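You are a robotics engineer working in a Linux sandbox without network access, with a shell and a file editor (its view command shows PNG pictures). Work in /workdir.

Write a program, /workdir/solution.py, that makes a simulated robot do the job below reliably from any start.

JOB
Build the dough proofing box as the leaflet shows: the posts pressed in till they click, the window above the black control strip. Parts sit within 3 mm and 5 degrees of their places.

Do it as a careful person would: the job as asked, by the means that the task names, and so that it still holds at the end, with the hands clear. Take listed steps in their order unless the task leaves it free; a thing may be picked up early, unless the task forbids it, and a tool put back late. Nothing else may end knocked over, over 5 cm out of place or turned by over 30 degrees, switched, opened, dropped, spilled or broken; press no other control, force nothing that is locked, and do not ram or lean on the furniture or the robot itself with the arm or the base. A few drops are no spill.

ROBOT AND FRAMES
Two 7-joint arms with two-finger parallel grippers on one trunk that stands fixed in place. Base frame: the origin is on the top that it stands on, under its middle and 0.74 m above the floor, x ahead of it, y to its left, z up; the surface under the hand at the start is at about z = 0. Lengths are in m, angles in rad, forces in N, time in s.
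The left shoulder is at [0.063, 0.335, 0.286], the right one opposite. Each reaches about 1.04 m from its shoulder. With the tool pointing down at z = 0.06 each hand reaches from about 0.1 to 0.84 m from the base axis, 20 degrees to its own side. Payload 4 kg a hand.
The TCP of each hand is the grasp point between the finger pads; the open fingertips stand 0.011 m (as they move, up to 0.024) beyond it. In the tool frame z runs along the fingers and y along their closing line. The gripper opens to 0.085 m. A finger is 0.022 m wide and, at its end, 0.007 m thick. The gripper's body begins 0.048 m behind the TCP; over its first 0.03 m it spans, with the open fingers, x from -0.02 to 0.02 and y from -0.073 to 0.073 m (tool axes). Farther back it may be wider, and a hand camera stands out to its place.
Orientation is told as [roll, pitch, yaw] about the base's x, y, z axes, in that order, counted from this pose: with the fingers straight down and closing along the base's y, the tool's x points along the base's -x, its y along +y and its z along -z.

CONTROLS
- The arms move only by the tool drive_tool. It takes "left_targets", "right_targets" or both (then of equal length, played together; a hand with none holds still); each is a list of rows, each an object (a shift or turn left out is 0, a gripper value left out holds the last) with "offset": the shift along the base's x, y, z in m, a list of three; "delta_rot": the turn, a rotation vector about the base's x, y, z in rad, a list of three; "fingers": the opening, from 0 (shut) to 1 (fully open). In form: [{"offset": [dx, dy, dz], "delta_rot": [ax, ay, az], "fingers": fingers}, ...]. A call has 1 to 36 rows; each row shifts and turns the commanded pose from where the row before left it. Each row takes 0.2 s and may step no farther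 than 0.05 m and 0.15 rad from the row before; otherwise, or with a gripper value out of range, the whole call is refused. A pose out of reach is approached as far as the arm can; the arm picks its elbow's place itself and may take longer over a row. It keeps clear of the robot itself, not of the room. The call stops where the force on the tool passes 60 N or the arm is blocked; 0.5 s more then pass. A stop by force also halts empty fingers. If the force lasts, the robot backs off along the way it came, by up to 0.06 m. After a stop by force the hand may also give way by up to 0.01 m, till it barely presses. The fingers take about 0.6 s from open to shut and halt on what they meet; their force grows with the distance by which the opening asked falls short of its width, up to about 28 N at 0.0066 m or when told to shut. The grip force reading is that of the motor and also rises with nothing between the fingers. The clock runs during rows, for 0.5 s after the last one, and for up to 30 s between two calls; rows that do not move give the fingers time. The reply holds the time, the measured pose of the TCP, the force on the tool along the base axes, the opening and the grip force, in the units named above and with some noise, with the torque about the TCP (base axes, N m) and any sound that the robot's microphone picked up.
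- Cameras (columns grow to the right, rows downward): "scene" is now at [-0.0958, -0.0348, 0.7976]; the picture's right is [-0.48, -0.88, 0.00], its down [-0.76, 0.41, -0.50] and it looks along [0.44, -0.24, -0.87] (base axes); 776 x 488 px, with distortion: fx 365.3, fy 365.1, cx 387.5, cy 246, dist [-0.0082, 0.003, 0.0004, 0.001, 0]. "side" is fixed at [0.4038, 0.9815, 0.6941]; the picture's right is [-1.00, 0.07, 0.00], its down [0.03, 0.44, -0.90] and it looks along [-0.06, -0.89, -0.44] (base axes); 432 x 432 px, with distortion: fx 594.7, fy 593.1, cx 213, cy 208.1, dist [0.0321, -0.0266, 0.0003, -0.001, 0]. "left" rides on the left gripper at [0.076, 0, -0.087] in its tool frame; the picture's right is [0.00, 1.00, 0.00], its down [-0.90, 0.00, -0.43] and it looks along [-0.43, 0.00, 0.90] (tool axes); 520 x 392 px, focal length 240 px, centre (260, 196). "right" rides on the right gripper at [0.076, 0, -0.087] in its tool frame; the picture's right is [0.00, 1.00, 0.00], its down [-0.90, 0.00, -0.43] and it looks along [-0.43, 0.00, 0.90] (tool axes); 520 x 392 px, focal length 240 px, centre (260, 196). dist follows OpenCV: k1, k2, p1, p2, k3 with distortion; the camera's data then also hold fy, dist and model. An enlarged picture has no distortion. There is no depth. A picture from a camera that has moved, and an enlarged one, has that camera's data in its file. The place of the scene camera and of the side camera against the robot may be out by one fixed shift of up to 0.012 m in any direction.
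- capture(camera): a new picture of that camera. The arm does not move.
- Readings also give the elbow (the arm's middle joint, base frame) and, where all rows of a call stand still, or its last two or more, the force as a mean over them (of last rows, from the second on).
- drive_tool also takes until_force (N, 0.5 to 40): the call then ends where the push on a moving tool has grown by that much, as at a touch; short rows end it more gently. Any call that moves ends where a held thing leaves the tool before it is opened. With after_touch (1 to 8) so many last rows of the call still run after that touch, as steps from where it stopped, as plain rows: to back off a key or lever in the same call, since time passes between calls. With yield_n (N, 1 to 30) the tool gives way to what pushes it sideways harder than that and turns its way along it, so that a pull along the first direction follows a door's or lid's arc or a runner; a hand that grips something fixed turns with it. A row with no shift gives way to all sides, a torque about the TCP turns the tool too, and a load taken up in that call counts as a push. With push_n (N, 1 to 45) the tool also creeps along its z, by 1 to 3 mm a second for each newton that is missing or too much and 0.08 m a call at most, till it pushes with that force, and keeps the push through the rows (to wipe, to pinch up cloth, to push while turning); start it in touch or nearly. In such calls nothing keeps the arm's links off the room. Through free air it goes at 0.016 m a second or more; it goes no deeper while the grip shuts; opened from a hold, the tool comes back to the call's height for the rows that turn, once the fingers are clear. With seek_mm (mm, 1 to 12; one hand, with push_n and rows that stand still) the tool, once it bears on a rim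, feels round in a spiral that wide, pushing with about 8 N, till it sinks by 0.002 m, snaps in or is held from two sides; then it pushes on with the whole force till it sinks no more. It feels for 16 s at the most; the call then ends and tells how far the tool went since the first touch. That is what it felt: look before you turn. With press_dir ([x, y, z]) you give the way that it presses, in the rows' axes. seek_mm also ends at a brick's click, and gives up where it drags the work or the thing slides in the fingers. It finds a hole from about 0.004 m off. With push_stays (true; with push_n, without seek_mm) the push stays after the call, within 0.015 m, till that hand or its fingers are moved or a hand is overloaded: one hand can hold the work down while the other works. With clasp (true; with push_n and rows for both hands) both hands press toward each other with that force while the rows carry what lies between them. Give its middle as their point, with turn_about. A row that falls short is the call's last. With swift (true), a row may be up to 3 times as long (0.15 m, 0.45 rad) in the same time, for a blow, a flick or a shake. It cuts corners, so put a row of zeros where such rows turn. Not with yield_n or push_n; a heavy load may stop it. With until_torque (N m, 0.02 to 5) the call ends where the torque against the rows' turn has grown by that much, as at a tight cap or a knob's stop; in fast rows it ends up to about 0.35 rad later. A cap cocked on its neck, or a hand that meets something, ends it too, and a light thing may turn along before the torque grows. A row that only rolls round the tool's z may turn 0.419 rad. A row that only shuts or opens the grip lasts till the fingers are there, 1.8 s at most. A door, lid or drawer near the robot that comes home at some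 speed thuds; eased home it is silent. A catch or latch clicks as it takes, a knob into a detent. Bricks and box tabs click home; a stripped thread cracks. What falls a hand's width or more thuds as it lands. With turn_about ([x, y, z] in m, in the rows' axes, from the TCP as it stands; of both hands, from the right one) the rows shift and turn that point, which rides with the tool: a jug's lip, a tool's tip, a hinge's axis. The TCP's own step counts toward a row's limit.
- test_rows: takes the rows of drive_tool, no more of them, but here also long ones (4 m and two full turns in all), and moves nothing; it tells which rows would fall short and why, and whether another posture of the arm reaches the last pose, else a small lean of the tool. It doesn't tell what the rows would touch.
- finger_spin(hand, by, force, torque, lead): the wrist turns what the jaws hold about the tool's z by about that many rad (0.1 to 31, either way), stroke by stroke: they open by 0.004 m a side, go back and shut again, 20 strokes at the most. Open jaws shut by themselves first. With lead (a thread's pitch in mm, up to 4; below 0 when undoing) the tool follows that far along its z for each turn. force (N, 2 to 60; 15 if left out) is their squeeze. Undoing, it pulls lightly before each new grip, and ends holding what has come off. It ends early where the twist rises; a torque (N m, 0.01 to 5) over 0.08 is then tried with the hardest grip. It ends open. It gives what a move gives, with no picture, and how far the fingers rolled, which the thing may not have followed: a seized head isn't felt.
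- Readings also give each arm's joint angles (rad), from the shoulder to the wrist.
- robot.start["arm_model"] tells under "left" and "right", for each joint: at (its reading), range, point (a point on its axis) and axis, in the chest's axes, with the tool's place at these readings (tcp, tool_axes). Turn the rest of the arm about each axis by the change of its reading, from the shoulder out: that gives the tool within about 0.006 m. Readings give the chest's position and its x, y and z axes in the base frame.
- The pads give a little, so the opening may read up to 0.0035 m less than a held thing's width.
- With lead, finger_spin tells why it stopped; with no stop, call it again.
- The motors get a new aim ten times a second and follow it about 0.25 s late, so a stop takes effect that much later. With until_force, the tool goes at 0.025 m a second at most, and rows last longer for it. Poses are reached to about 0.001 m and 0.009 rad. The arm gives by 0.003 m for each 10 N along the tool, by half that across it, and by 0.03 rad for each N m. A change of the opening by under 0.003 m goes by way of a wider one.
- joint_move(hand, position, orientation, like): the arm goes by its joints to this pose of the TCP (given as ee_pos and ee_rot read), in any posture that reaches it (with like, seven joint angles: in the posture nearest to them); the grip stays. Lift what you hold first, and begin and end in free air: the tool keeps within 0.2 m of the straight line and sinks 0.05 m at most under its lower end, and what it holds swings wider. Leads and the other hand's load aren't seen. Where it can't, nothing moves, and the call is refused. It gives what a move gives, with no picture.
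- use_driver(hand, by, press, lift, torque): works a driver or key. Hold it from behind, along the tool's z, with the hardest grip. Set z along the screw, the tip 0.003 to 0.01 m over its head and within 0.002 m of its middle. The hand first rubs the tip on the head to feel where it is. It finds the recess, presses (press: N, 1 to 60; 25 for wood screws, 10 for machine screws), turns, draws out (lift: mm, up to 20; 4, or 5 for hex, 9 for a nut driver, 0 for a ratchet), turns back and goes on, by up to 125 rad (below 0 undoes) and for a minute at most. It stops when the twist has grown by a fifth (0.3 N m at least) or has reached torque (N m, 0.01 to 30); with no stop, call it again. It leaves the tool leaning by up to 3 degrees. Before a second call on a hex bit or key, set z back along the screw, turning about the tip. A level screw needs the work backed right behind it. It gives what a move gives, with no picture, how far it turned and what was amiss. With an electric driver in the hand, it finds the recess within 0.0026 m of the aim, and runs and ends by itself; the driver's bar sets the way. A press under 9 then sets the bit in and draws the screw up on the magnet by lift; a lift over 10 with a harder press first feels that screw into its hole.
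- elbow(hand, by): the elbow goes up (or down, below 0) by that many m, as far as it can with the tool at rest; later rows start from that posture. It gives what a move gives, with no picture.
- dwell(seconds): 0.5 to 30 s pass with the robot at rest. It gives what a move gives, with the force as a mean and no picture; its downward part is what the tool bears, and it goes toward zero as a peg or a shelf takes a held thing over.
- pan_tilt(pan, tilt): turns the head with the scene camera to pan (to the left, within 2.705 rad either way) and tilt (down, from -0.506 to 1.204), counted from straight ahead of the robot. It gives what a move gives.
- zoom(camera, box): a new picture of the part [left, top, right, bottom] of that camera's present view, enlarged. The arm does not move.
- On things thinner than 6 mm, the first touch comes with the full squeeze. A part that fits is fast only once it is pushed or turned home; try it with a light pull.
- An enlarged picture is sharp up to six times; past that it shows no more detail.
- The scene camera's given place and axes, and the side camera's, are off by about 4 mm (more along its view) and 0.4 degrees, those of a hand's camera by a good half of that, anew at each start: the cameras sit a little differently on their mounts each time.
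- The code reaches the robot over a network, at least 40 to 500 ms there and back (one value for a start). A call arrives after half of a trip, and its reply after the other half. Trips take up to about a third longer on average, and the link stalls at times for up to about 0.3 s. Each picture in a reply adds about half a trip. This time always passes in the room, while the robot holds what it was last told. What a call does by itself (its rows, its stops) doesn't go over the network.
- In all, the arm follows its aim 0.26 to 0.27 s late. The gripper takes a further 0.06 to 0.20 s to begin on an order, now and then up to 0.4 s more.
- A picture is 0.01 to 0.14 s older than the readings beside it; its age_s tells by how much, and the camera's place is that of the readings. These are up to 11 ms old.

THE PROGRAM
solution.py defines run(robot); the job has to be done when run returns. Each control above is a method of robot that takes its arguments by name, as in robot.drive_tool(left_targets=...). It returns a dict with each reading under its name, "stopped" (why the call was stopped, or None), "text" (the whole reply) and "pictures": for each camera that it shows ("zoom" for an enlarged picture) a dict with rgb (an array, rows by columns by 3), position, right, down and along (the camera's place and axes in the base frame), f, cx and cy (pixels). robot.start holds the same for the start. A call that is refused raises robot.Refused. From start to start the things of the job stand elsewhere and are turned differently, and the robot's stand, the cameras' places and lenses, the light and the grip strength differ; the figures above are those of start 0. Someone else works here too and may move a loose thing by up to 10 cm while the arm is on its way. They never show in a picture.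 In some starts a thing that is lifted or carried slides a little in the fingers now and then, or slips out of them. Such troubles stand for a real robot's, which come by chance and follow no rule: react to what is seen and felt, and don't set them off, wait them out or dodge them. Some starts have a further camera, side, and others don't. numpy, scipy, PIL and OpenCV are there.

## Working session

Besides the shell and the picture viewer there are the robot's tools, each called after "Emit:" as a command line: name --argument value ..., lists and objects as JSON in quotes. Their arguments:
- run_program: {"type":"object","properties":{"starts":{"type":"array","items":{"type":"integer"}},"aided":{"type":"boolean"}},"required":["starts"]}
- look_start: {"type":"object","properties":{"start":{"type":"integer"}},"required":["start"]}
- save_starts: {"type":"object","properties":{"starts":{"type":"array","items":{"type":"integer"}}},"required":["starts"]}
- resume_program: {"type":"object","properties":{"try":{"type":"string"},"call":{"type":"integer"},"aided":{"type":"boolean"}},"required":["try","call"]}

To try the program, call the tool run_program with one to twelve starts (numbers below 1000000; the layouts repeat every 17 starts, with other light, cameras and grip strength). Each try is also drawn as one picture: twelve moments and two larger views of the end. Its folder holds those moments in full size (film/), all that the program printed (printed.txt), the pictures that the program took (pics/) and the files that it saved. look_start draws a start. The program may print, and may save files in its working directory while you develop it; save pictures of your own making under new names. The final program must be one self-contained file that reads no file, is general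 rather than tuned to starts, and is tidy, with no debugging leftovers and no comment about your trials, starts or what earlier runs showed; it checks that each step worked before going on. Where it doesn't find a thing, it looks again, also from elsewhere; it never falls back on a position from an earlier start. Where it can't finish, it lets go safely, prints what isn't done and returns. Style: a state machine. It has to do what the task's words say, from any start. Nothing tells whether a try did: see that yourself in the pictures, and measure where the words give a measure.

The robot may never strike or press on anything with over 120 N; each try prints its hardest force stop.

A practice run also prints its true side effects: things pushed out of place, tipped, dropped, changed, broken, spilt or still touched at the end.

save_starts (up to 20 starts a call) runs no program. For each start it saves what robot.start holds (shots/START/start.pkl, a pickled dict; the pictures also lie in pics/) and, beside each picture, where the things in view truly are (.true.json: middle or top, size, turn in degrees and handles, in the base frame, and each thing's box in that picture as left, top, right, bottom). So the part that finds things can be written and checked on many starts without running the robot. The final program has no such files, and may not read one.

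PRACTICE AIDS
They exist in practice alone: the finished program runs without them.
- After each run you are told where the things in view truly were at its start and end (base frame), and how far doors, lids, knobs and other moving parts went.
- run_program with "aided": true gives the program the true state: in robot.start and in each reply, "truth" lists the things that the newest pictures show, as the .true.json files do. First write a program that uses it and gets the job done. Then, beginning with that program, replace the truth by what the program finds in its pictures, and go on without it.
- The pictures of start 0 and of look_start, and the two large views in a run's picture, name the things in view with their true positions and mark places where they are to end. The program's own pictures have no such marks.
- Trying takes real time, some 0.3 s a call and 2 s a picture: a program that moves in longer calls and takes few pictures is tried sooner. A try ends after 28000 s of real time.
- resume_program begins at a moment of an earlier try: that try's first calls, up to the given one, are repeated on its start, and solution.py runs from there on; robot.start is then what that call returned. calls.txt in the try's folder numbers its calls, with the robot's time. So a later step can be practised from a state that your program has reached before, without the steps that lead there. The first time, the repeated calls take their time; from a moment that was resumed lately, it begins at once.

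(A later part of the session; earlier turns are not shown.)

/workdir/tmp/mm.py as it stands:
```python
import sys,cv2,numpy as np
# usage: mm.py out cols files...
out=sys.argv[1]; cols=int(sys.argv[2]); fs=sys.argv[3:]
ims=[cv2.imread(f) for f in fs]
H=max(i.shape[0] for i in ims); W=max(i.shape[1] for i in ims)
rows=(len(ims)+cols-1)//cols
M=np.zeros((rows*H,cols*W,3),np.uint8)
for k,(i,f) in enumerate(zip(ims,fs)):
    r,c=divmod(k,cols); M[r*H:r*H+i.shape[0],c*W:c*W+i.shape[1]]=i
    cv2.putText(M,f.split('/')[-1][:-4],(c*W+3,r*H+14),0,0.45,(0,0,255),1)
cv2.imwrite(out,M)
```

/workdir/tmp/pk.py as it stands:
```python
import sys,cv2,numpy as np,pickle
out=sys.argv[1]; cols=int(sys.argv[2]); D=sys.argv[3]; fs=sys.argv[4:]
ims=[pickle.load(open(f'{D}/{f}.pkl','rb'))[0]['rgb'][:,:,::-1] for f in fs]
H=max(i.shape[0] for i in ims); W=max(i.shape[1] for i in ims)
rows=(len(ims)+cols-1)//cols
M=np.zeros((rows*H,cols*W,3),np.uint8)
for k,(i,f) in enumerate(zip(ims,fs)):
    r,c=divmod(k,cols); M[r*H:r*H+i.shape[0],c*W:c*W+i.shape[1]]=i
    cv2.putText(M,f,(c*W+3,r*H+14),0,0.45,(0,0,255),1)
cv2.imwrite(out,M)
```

View /workdir/start0/pics/000_scene.png

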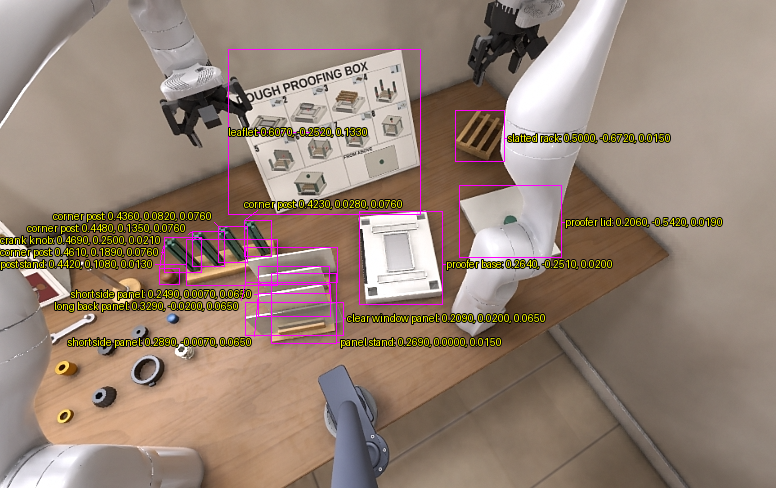

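```bash
cd /workdir; cat > tmp/lay.py <<'E'
import json,glob,pickle,numpy as np
def truth(s):
    T={}
    for f in sorted(glob.glob(f'/workdir/shots/{s}/pics/*.true.json')):
        for t in json.load(open(f))['things']:
            L=T.setdefault(t['name'],[])
            if not any(np.linalg.norm(np.array(t['centre'])-u['centre'])<0.005 for u in L): L.append(t)
    return T
if __name__=='__main__':
    for s in range(17):
        T=truth(s); st=pickle.load(open(f'/workdir/shots/{s}/start.pkl','rb'))
        o=f'{s:2d} '
        for n in ['proofer base','water pan','slatted rack','proofer lid','panel stand','post stand','leaflet']:
            if n in T: t=T[n][0]; o+=f"{n.split()[-1 if 'stand' not in n else 0][:4]}({t['centre'][0]:.2f},{t['centre'][1]:.2f},{t['yaw']:.0f}) "
            else: o+=n+'? '
        print(o, list(st['pictures']))
E
python3 tmp/lay.py; python3 tmp/mm.py tmp/m0.png 3 $(for i in 0 1 2 3 4 5 6 7 8; do echo shots/$i/pics/000_scene.png; done);  python3 tmp/mm.py tmp/m1.png 3 $(for i in 9 10 11 12 13 14 15 16; do echo shots/$i/pics/000_scene.png; done)
```

```text
 0 base(0.26,-0.25,158) pan(0.34,-0.73,-141) rack(0.50,-0.67,120) lid(0.21,-0.54,170) pane(0.27,0.00,-108) post(0.44,0.11,-103) leaf(0.61,-0.25,-95)  ['scene', 'right', 'left', 'side']
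 1 base(0.31,-0.05,127) pan(0.31,-0.54,-102) rack(0.55,-0.35,-136) lid(0.27,-0.32,7) pane(0.27,0.25,-90) post(0.45,0.24,-75) leaf(0.64,-0.01,-92)  ['scene', 'right', 'left', 'side']
 2 base(0.28,0.22,-179) pan(0.30,-0.32,-3) rack(0.46,-0.15,-171) lid(0.22,-0.08,-137) panel stand? post stand? leaflet?  ['scene', 'right', 'left', 'side']
 3 base(0.31,0.02,8) pan(0.32,-0.48,78) rack(0.57,-0.35,171) lid(0.29,-0.26,33) panel stand? post(0.49,0.30,-92) leaf(0.63,-0.03,-92)  ['scene', 'right', 'left', 'side']
 4 base(0.28,-0.35,-113) pan(0.31,-0.91,-104) rack(0.37,-0.65,-157) lid(0.09,-0.63,-18) panel stand? post(0.35,-0.05,-81) leaf(0.57,-0.32,-81)  ['scene', 'right', 'left', 'side']
 5 base(0.36,-0.02,-118) pan(0.37,-0.51,-78) rack(0.62,-0.33,-155) lid(0.34,-0.32,16) panel stand? post(0.48,0.31,-94) leaf(0.64,-0.01,-90)  ['scene', 'right', 'left', 'side']
 6 base(0.23,0.00,180) pan(0.27,-0.48,-63) rack(0.44,-0.38,85) lid(0.25,-0.29,-92) panel stand? post(0.43,0.29,-92) leaf(0.59,-0.04,-90)  ['scene', 'right', 'left', 'side']
 7 base(0.24,0.05,-27) pan(0.27,-0.38,11) rack(0.57,-0.34,168) lid(0.25,-0.22,172) panel stand? post stand? leaflet?  ['scene', 'right', 'left', 'side']
 8 base(0.22,-0.03,-8) pan(0.30,-0.56,-7) rack(0.56,-0.34,146) lid(0.27,-0.33,-168) panel stand? post(0.44,0.22,-95) leaf(0.63,0.02,-90)  ['scene', 'right', 'left', 'side']
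 9 base(0.38,-0.24,-88) pan(0.41,-0.71,-6) rack(0.49,-0.56,2) lid(0.22,-0.54,1) pane(0.31,0.08,-89) post(0.47,0.10,-93) leaf(0.63,-0.20,-90)  ['scene', 'right', 'left', 'side']
10 base(0.34,-0.35,16) pan(0.34,-0.83,162) rack(0.57,-0.70,-1) lid(0.16,-0.64,158) panel stand? post(0.43,-0.05,-74) leaf(0.61,-0.22,-89)  ['scene', 'right', 'left', 'side']
11 base(0.28,-0.24,-152) pan(0.26,-0.71,34) rack(0.57,-0.63,-111) lid(0.22,-0.51,-178) pane(0.31,0.06,-121) post(0.49,0.02,-86) leaf(0.65,-0.22,-90)  ['scene', 'right', 'left', 'side']
12 base(0.23,-0.52,142) pan(0.31,-1.04,-88) rack(0.56,-0.86,-78) lid(0.24,-0.82,-161) panel stand? post stand? leaf(0.63,-0.53,-94)  ['scene', 'right', 'left', 'side']
13 base(0.41,-0.05,176) pan(0.18,-0.54,115) rack(0.57,-0.41,-92) lid(0.29,-0.32,-164) pane(0.26,0.22,-96) post(0.43,0.24,-95) leaf(0.65,-0.06,-90)  ['scene', 'right', 'left', 'side']
14 base(0.23,0.10,123) pan(0.35,-0.36,-12) rack(0.46,-0.23,9) lid(0.12,-0.17,174) panel stand? post stand? leaflet?  ['scene', 'right', 'left', 'side']
15 base(0.35,-0.11,-72) pan(0.32,-0.56,47) rack(0.58,-0.50,5) lid(0.26,-0.39,-4) pane(0.32,0.16,-59) post(0.49,0.17,-97) leaflet?  ['scene', 'right', 'left', 'side']
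16 base(0.29,-0.20,106) pan(0.46,-0.44,-138) rack(0.50,-0.62,-124) lid(0.23,-0.52,150) pane(0.23,0.07,-88) post(0.43,0.08,-83) leaf(0.64,-0.14,-95)  ['scene', 'right', 'left', 'side']
```

View /workdir/tmp/m0.png

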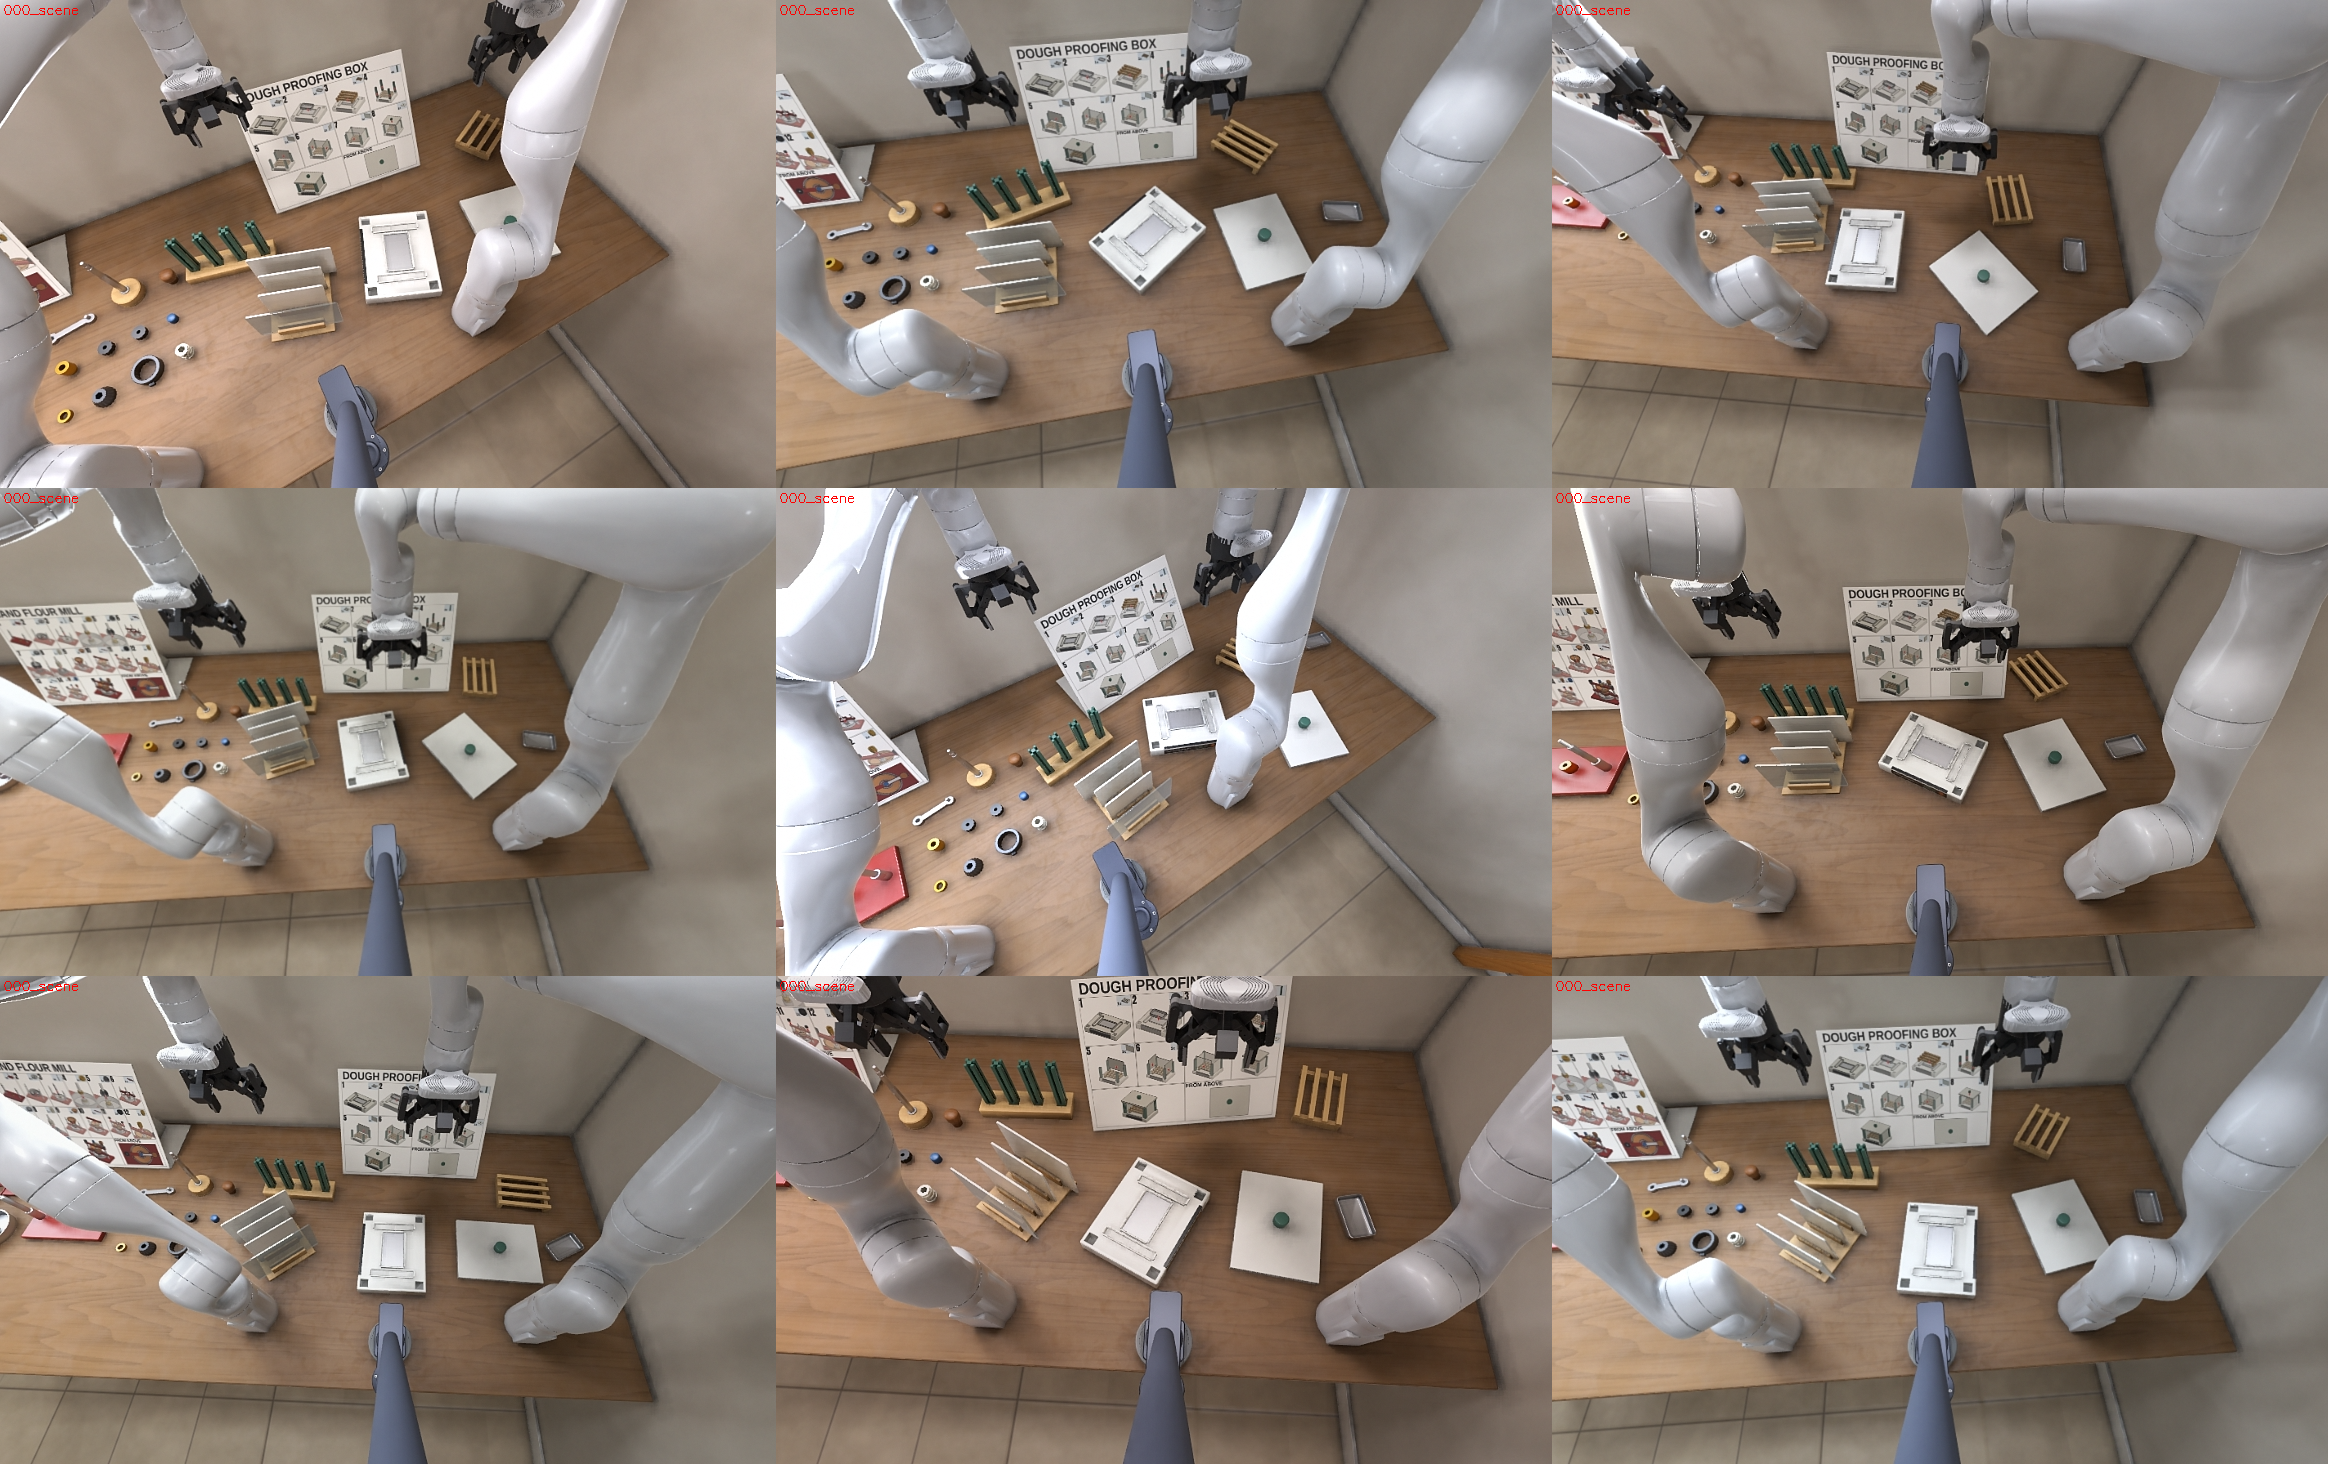

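View /workdir/tmp/m1.png

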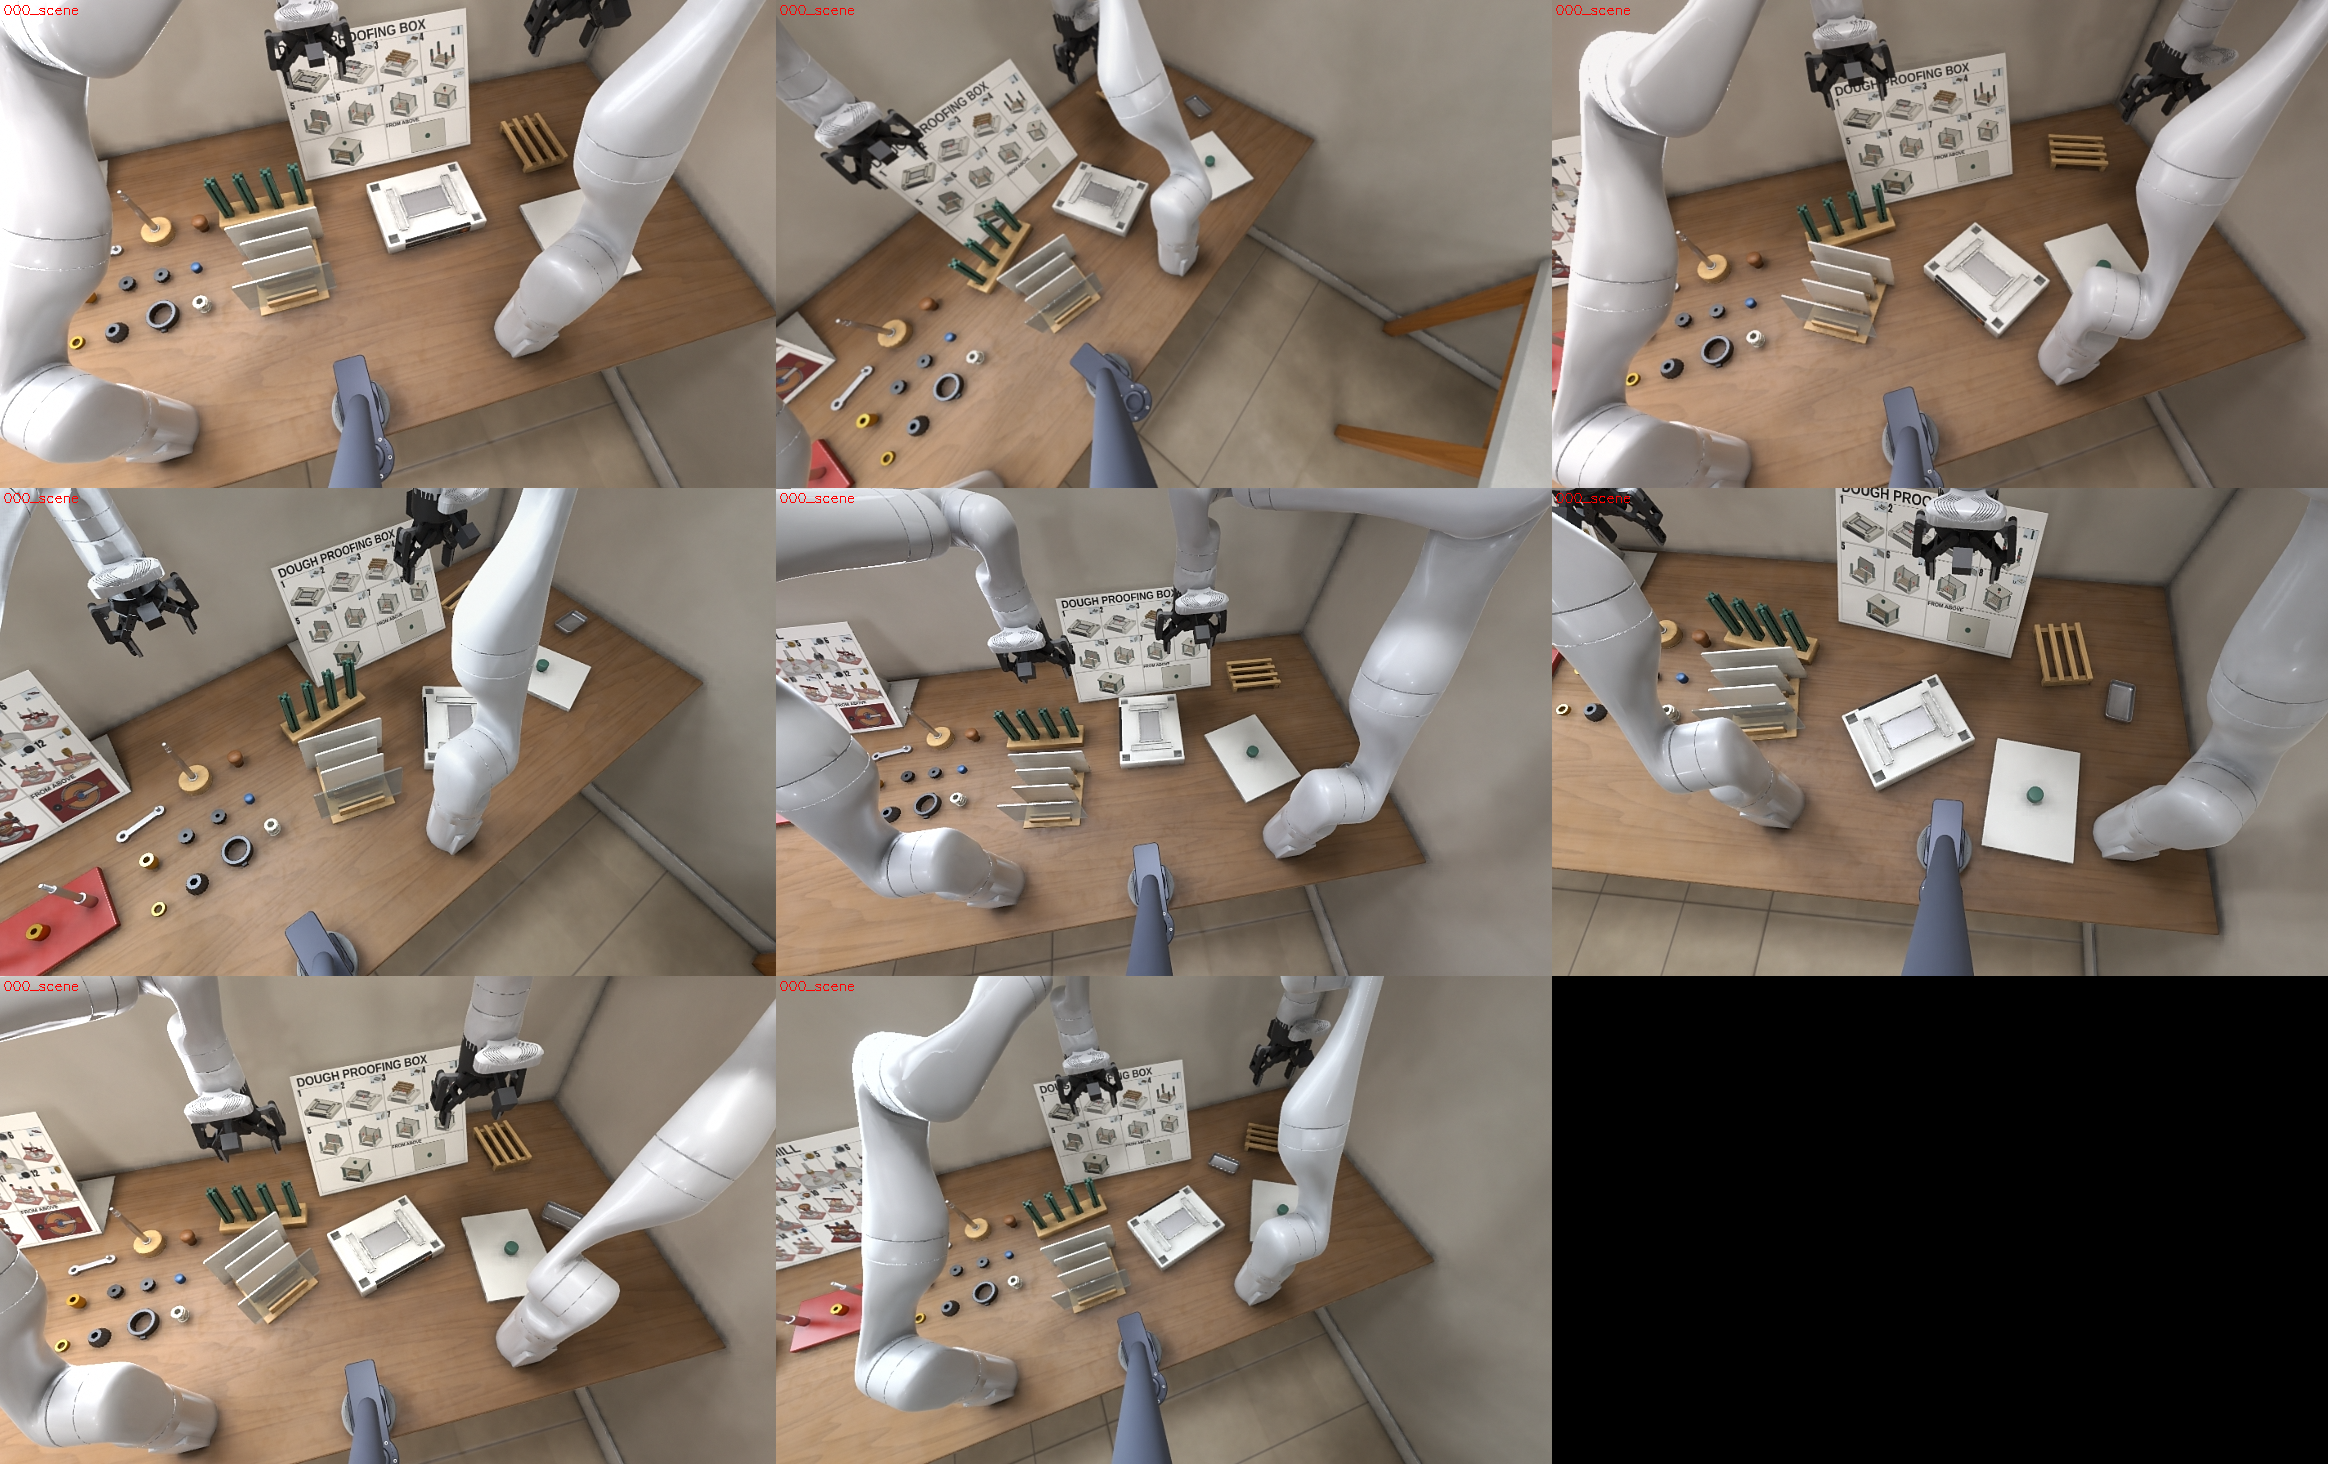

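```bash
cd /workdir; python3 tmp/pk.py tmp/m0.png 4 runs/006_start5 calleft0 calright1 panwa0_look panwa0_pre panwa0_held racksl0_look racksl0_pre racksl0_held postco1_look postco1_pre postco1_held postco1_hover postco1_hoverz postco1_done panelsh1_look panelsh1_pre
```

```text
(no output)
```

View /workdir/tmp/m0.png

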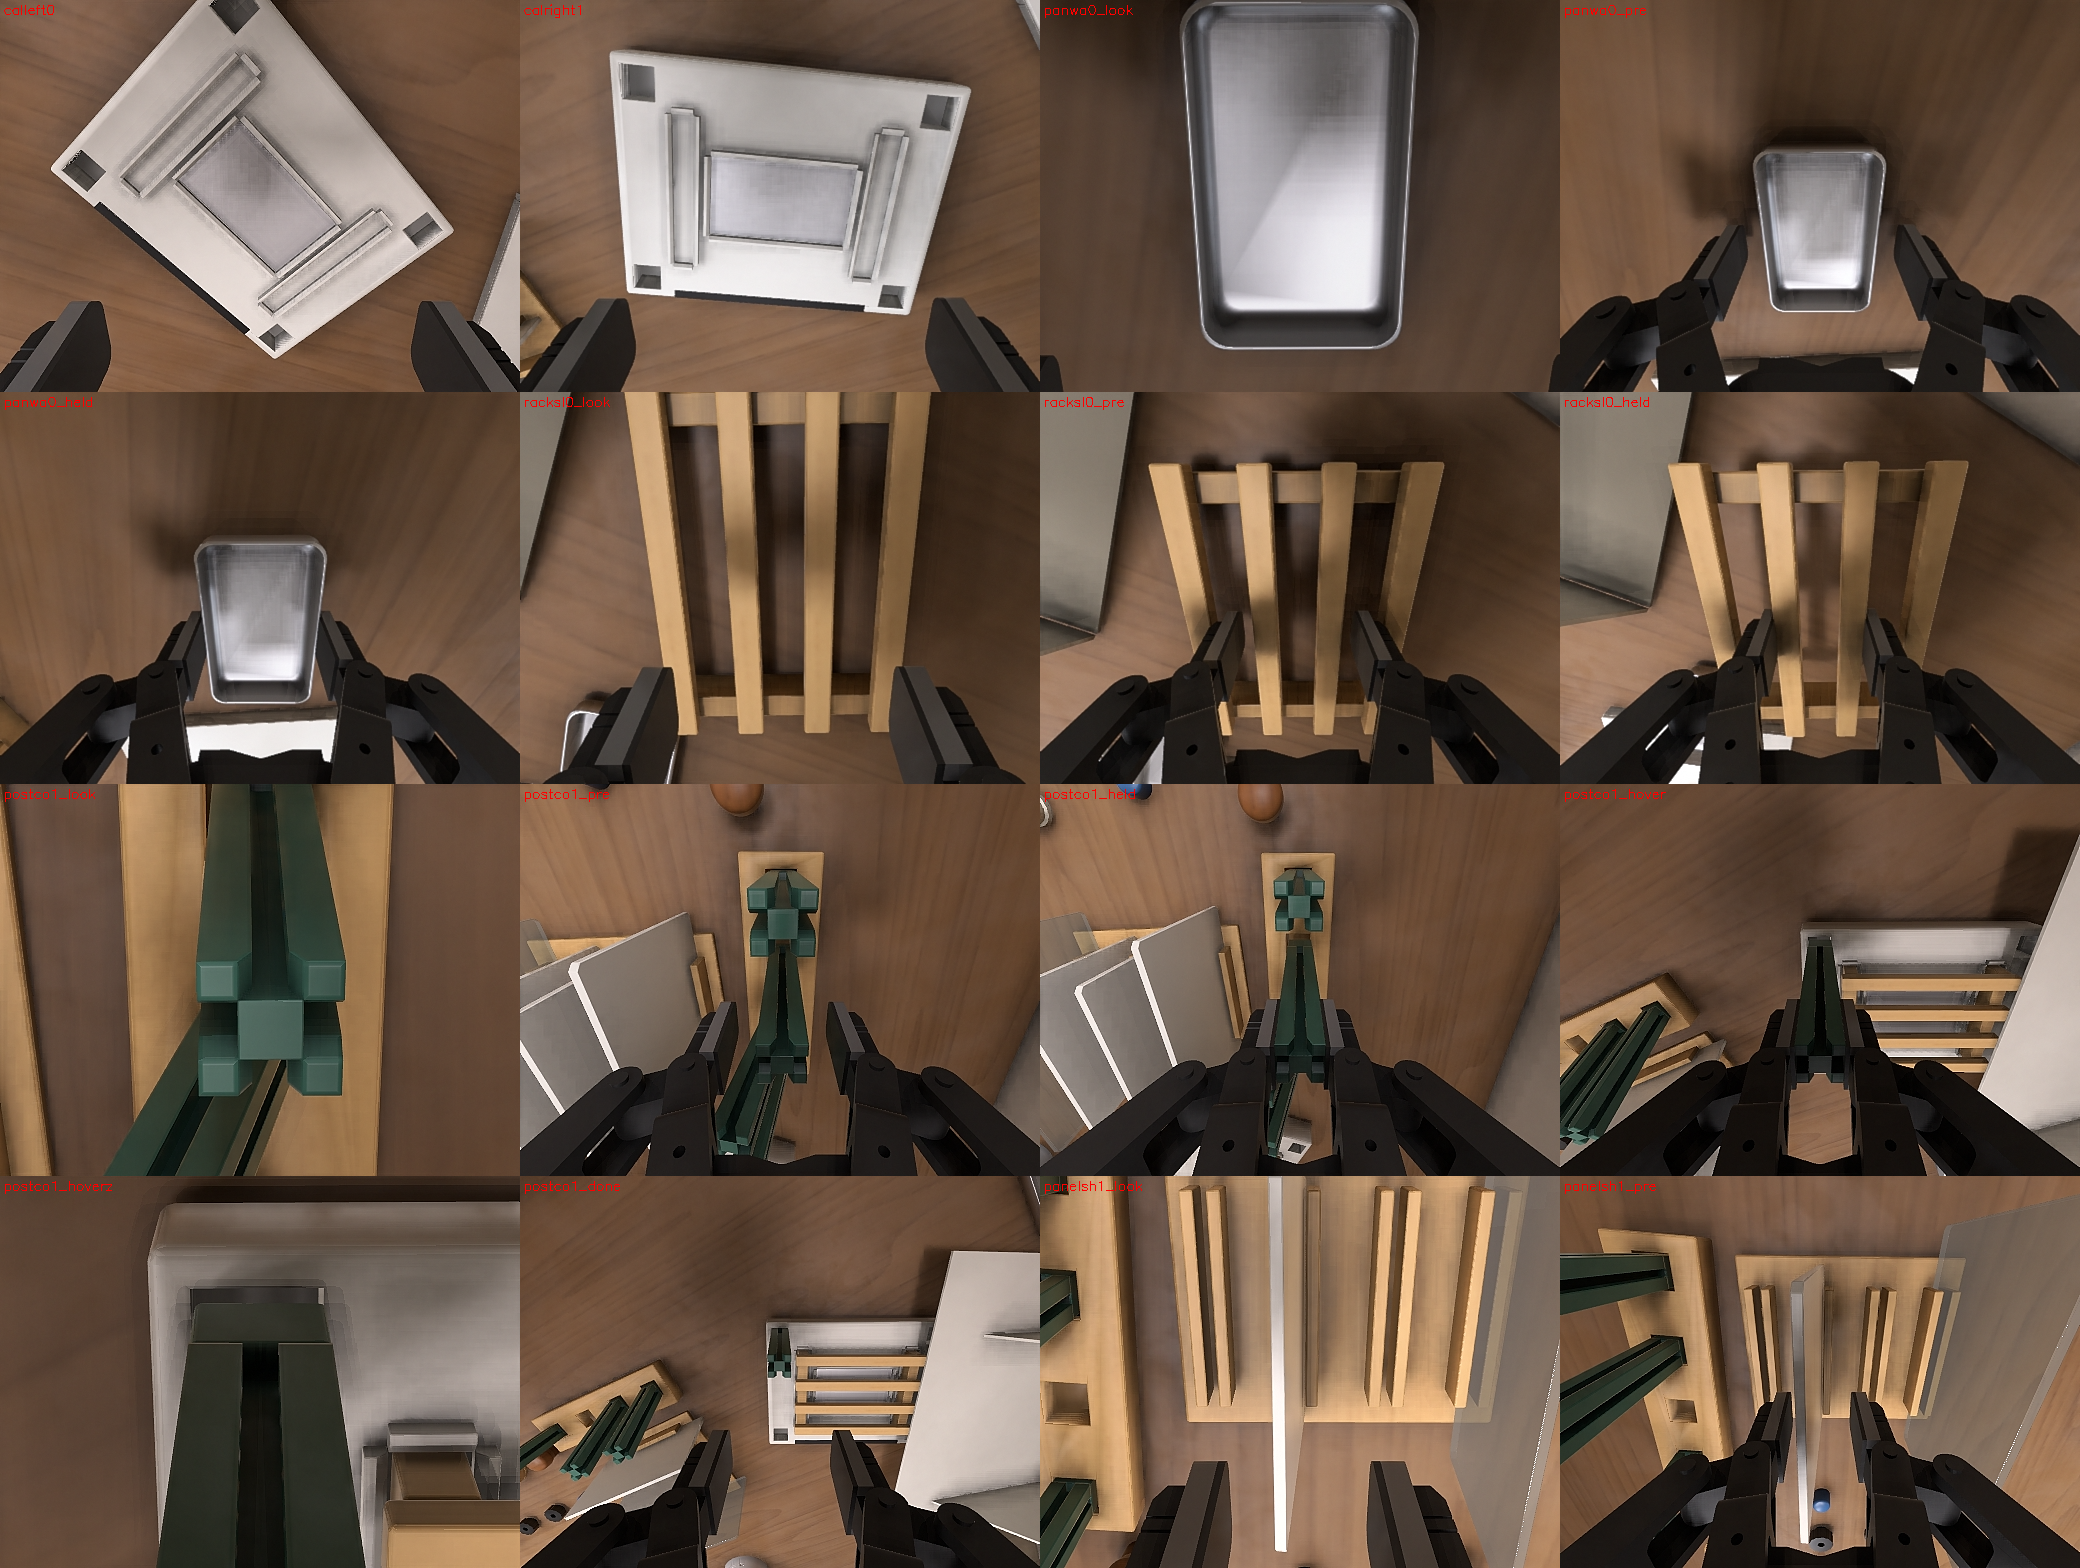

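```bash
cd /workdir; grep -E "^(l|r) \[" runs/006_start5/printed.txt | sed -E 's/ e \[.* q / q /' | awk 'NR%3==0' | cut -c1-150 | head -70; python3 - <<'E'
import pickle
s=pickle.load(open('/workdir/shots/5/start.pkl','rb'))
print([k for k in s]); print(s['arm_model']['right']); 
c=s['pictures']['scene']; print({k:v for k,v in c.items() if k!='rgb'})
E
```

```text
r [ 0.35 -0.42  0.34] q [-0.09 -0.02  0.21  1.77 -0.    1.39  0.31] t 10.2  
l [0.35 0.5  0.34] q [-0.13  0.05  0.43  1.7  -0.02  1.39  0.56] t 21.4  
r [ 0.37  -0.513  0.2  ] q [-0.04  0.26  0.62  1.96 -0.19  0.97 -0.61] t 34.4  
r [ 0.3701 -0.5129  0.0601] q [-0.21  0.56  0.44  2.14 -0.46  0.53 -0.37] t 37.5  
r [ 0.37  -0.513  0.15 ] q [-0.09  0.37  0.58  2.04 -0.28  0.81 -0.53] t 44.2  
r [ 0.3556 -0.0164  0.0726] q [ 0.69  0.62 -0.18  1.87  0.16  0.67  0.13] t 53.1  
r [ 0.3568 -0.0166  0.0509] q [ 0.69  0.65 -0.17  1.88  0.17  0.63  0.12] t 56.4 stopped in row 2 (right hand): the force on the tool changed by as mu
r [ 0.617  -0.327   0.1303] q [0.   0.75 0.   1.34 0.   1.05 0.43] t 63.5  
r [ 0.6156 -0.3277  0.0762] q [ 0.    0.82 -0.    1.4   0.01  0.92  0.43] t 66.3  
r [ 0.6156 -0.3274  0.0711] q [ 0.    0.82 -0.    1.41  0.01  0.92  0.43] t 72.4  
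r [ 0.3574 -0.0164  0.0946] q [ 0.68  0.58 -0.18  1.86  0.15  0.72  0.14] t 77.5  
r [ 0.3562 -0.0155  0.0949] q [ 0.69  0.57 -0.18  1.86  0.15  0.71  0.13] t 80.0  
r [ 0.35 -0.42  0.34] q [-0.06 -0.02  0.24  1.77  0.    1.4   0.31] t 88.0  
l [0.491 0.389 0.168] q [ 0.17  0.47  0.44  1.76 -0.24  0.96 -1.14] t 93.1  
l [0.4901 0.3889 0.167 ] q [ 0.17  0.47  0.44  1.77 -0.24  0.96 -1.14] t 95.5  
l [0.491 0.389 0.29 ] q [ 0.2   0.34  0.48  1.53 -0.16  1.3  -1.21] t 101.8  
l [ 0.3759 -0.133   0.1735] q [ 0.91  0.71 -0.11  1.27  0.08  1.17 -0.55] t 107.7  
l [ 0.374  -0.1343  0.1137] q [ 0.92  0.78 -0.1   1.35  0.09  1.03 -0.56] t 113.1  
l [0.487 0.335 0.223] q [ 0.28  0.37  0.41  1.72 -0.16  1.09 -1.32] t 120.6  
l [0.4878 0.3342 0.1683] q [ 0.26  0.45  0.39  1.79 -0.2   0.95 -1.29] t 123.4  
l [0.4878 0.3339 0.163 ] q [ 0.26  0.46  0.39  1.8  -0.21  0.92 -1.29] t 129.5  
l [0.4635 0.0353 0.1635] q [ 0.58  0.59 -0.07  1.53  0.04  1.02 -0.18] t 136.2  
l [0.4633 0.0346 0.1633] q [ 0.58  0.58 -0.07  1.54  0.04  1.02 -0.18] t 138.6  
l [0.4635 0.0353 0.29  ] q [ 0.58  0.48 -0.08  1.29  0.04  1.38 -0.17] t 145.3  
l [0.483 0.28  0.168] q [-0.05  0.45 -0.23  1.78  0.12  0.92  1.41] t 150.1  
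l [0.4826 0.2804 0.1673] q [-0.05  0.45 -0.24  1.78  0.12  0.92  1.41] t 152.7  
l [0.483 0.28  0.29 ] q [-0.08  0.31 -0.26  1.56  0.08  1.28  1.45] t 158.1  
l [ 0.2512 -0.0671  0.1977] q [ 1.53  0.45  0.58  1.71 -0.28  1.06 -0.38] t 162.9  
l [ 0.2516 -0.0677  0.1618] q [ 1.52  0.51  0.58  1.77 -0.33  0.96 -0.33] t 166.8  
l [0.479 0.225 0.29 ] q [-0.3   0.42 -0.8   1.52  0.3   1.33  1.12] t 174.2  
l [0.479 0.225 0.133] q [-0.23  0.56 -0.7   1.75  0.42  0.99  1.  ] t 177.8 stopped in row 1 (left hand): the force on the tool changed by as much as 
l [0.3394 0.1002 0.29  ] q [ 0.17  0.2  -0.62  1.74  0.12  1.25 -0.34] t 184.4  
l [0.3382 0.1004 0.1992] q [ 0.23  0.31 -0.58  1.93  0.21  0.96 -0.43] t 187.3  
l [0.3389 0.0999 0.1329] q [ 0.27  0.44 -0.54  2.03  0.32  0.75 -0.52] t 192.4  
l [0.413 0.285 0.204] q [-0.38  0.3  -0.63  1.93  0.21  0.98  1.22] t 199.1  
l [0.4136 0.285  0.1499] q [-0.32  0.39 -0.58  2.03  0.3   0.8   1.14] t 201.8  
l [0.4139 0.2857 0.1447] q [-0.31  0.41 -0.57  2.02  0.3   0.8   1.13] t 207.5  
l [ 0.4195 -0.0488  0.2689] q [ 0.42  0.64 -0.73  1.25  0.42  1.4   0.94] t 212.3  
l [ 0.4191 -0.0494  0.2687] q [ 0.42  0.64 -0.73  1.24  0.42  1.4   0.93] t 214.8  
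l [0.329 0.285 0.29 ] q [-0.43 -0.06 -0.55  1.96 -0.03  1.22  1.46] t 225.0  
l [0.331  0.2853 0.1494] q [-0.35  0.22 -0.6   2.26  0.2   0.7   1.18] t 228.2  
l [0.3301 0.2856 0.1149] q [-0.29  0.32 -0.54  2.31  0.28  0.58  1.1 ] t 231.8  
l [ 0.3134 -0.1006  0.29  ] q [ 0.85  0.5  -0.32  1.29  0.15  1.38 -0.68] t 239.3  
l [ 0.3147 -0.1007  0.2696] q [ 0.84  0.51 -0.31  1.33  0.15  1.33 -0.68] t 241.8  
l [ 0.3134 -0.1006  0.29  ] q [ 0.84  0.48 -0.31  1.31  0.15  1.36 -0.67] t 249.4  
l [0.371 0.285 0.149] q [-0.12  0.27 -0.31  2.15  0.13  0.73  1.29] t 254.8  
l [0.3706 0.2845 0.1505] q [-0.12  0.27 -0.31  2.15  0.13  0.73  1.28] t 257.2  
l [0.371 0.285 0.29 ] q [-0.17  0.06 -0.33  1.87  0.02  1.22  1.4 ] t 263.5  
l [0.4025 0.0658 0.2696] q [ 0.4   0.35 -0.35  1.57  0.12  1.24 -0.29] t 267.7  
l [0.4018 0.0671 0.1314] q [ 0.44  0.5  -0.3   1.79  0.19  0.87 -0.34] t 275.5 stopped in row 7 (left hand): the force on the tool changed by as much 
l [0.287 0.286 0.204] q [-0.03 -0.04 -0.2   2.27 -0.02  0.9   1.41] t 282.1  
l [0.2867 0.2867 0.1506] q [-0.01  0.09 -0.21  2.38  0.03  0.67  1.35] t 284.8  
l [0.287  0.2862 0.1448] q [-0.01  0.11 -0.21  2.38  0.04  0.66  1.34] t 290.5  
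l [0.2954 0.0161 0.2687] q [ 0.49  0.29 -0.56  1.69  0.16  1.2   0.96] t 295.4  
l [0.2954 0.0161 0.2684] q [ 0.5   0.3  -0.56  1.69  0.17  1.21  0.96] t 297.8  
l [0.35 0.5  0.34] q [-0.37  0.06  0.18  1.69 -0.01  1.4   0.54] t 308.6  
r [ 0.335 -0.316  0.077] q [0.17 0.16 0.07 2.24 0.08 0.71 0.13] t 314.2 stopped in row 3 (right hand): the force on the tool passed its limit at 64 N 
r [ 0.3358 -0.3158  0.0772] q [ 0.06  0.37  0.02  2.38 -0.04  0.37  0.28] t 317.2  
r [ 0.335 -0.316  0.24 ] q [ 0.04 -0.01  0.02  2.1  -0.01  1.03  0.26] t 323.1  
r [ 0.3589 -0.0164  0.2391] q [ 0.57  0.38 -0.34  1.63  0.14  1.15  0.15] t 327.2  
r [ 0.3586 -0.0165  0.1983] q [ 0.57  0.43 -0.33  1.72  0.15  1.02  0.14] t 331.2  
['stopped', 'text', 'clock', 'left_ee_pos', 'left_ee_rot', 'left_wrist_force', 'left_torque', 'left_opening', 'left_grasp_force', 'left_joint angles', 'left_elbow', 'right_ee_pos', 'right_ee_rot', 'right_wrist_force', 'right_torque', 'right_opening', 'right_grasp_force', 'right_joint angles', 'right_elbow', 'chest position', 'chest axes', 'head pan, tilt', 'pictures', 'arm_model']
{'at': [0.15062, 0.4112, -0.53634, 1.52385, 0.21572, 1.26606, 2.42671], 'range': [[-3.05433, 3.05433], [-2.19911, 2.19911], [-3.05433, 3.05433], [0.03491, 2.53073], [-3.05433, 3.05433], [-2.04204, 2.04204], [-3.05433, 3.05433]], 'point': [[0.06, -0.33, -0.1283], [0.0608, -0.3353, 0.0], [0.1449, -0.329, 0.1929], [0.2242, -0.3114, 0.387], [0.3705, -0.176, 0.3258], [0.4467, -0.1096, 0.294], [0.4466, -0.1095, 0.1265]], 'axis': [[0.0, 0.0, 1.0], [-0.1501, 0.9887, 0.0], [-0.3951, -0.06, -0.9167], [-0.5922, 0.7795, 0.2042], [-0.7201, -0.6256, 0.3001], [-0.6559, 0.7549, 0.0001], [0.0001, 0.0, 1.0]], 'slides': [False, False, False, False, False, False, False], 'tcp': [0.4466, -0.1095, -0.0155], 'tool_axes':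 [[-1.0, -0.0004, 0.0001], [-0.0004, 1.0, 0.0], [-0.0001, 0.0, -1.0]]}
{'position': array([-0.0836, -0.0038,  0.8011]), 'right': array([-0.048 , -0.9988,  0.    ]), 'down': array([-0.8424,  0.0405, -0.5373]), 'along': array([ 0.5367, -0.0258, -0.8434]), 'f': 350.1, 'cx': 387.5, 'cy': 246.0, 'fy': 349.9, 'dist': array([-0.0082,  0.003 ,  0.0004,  0.001 ,  0.    ]), 'model': 'radial', 'age_s': 0.037}
```

```bash
cd /workdir; python3 tmp/pk.py tmp/m0.png 4 runs/006_start5 panelcl0_look panelcl0_pre panelcl0_held panelcl0_hover panello0_look panello0_held panello0_hover panelsh1_held panelsh1_hover panelcl0_scene panello0_scene lidpr0_held; grep -n "elbow\|test_rows\|joint_move" runs/00[245]*/solution.py | head
```

```text
(no output)
```

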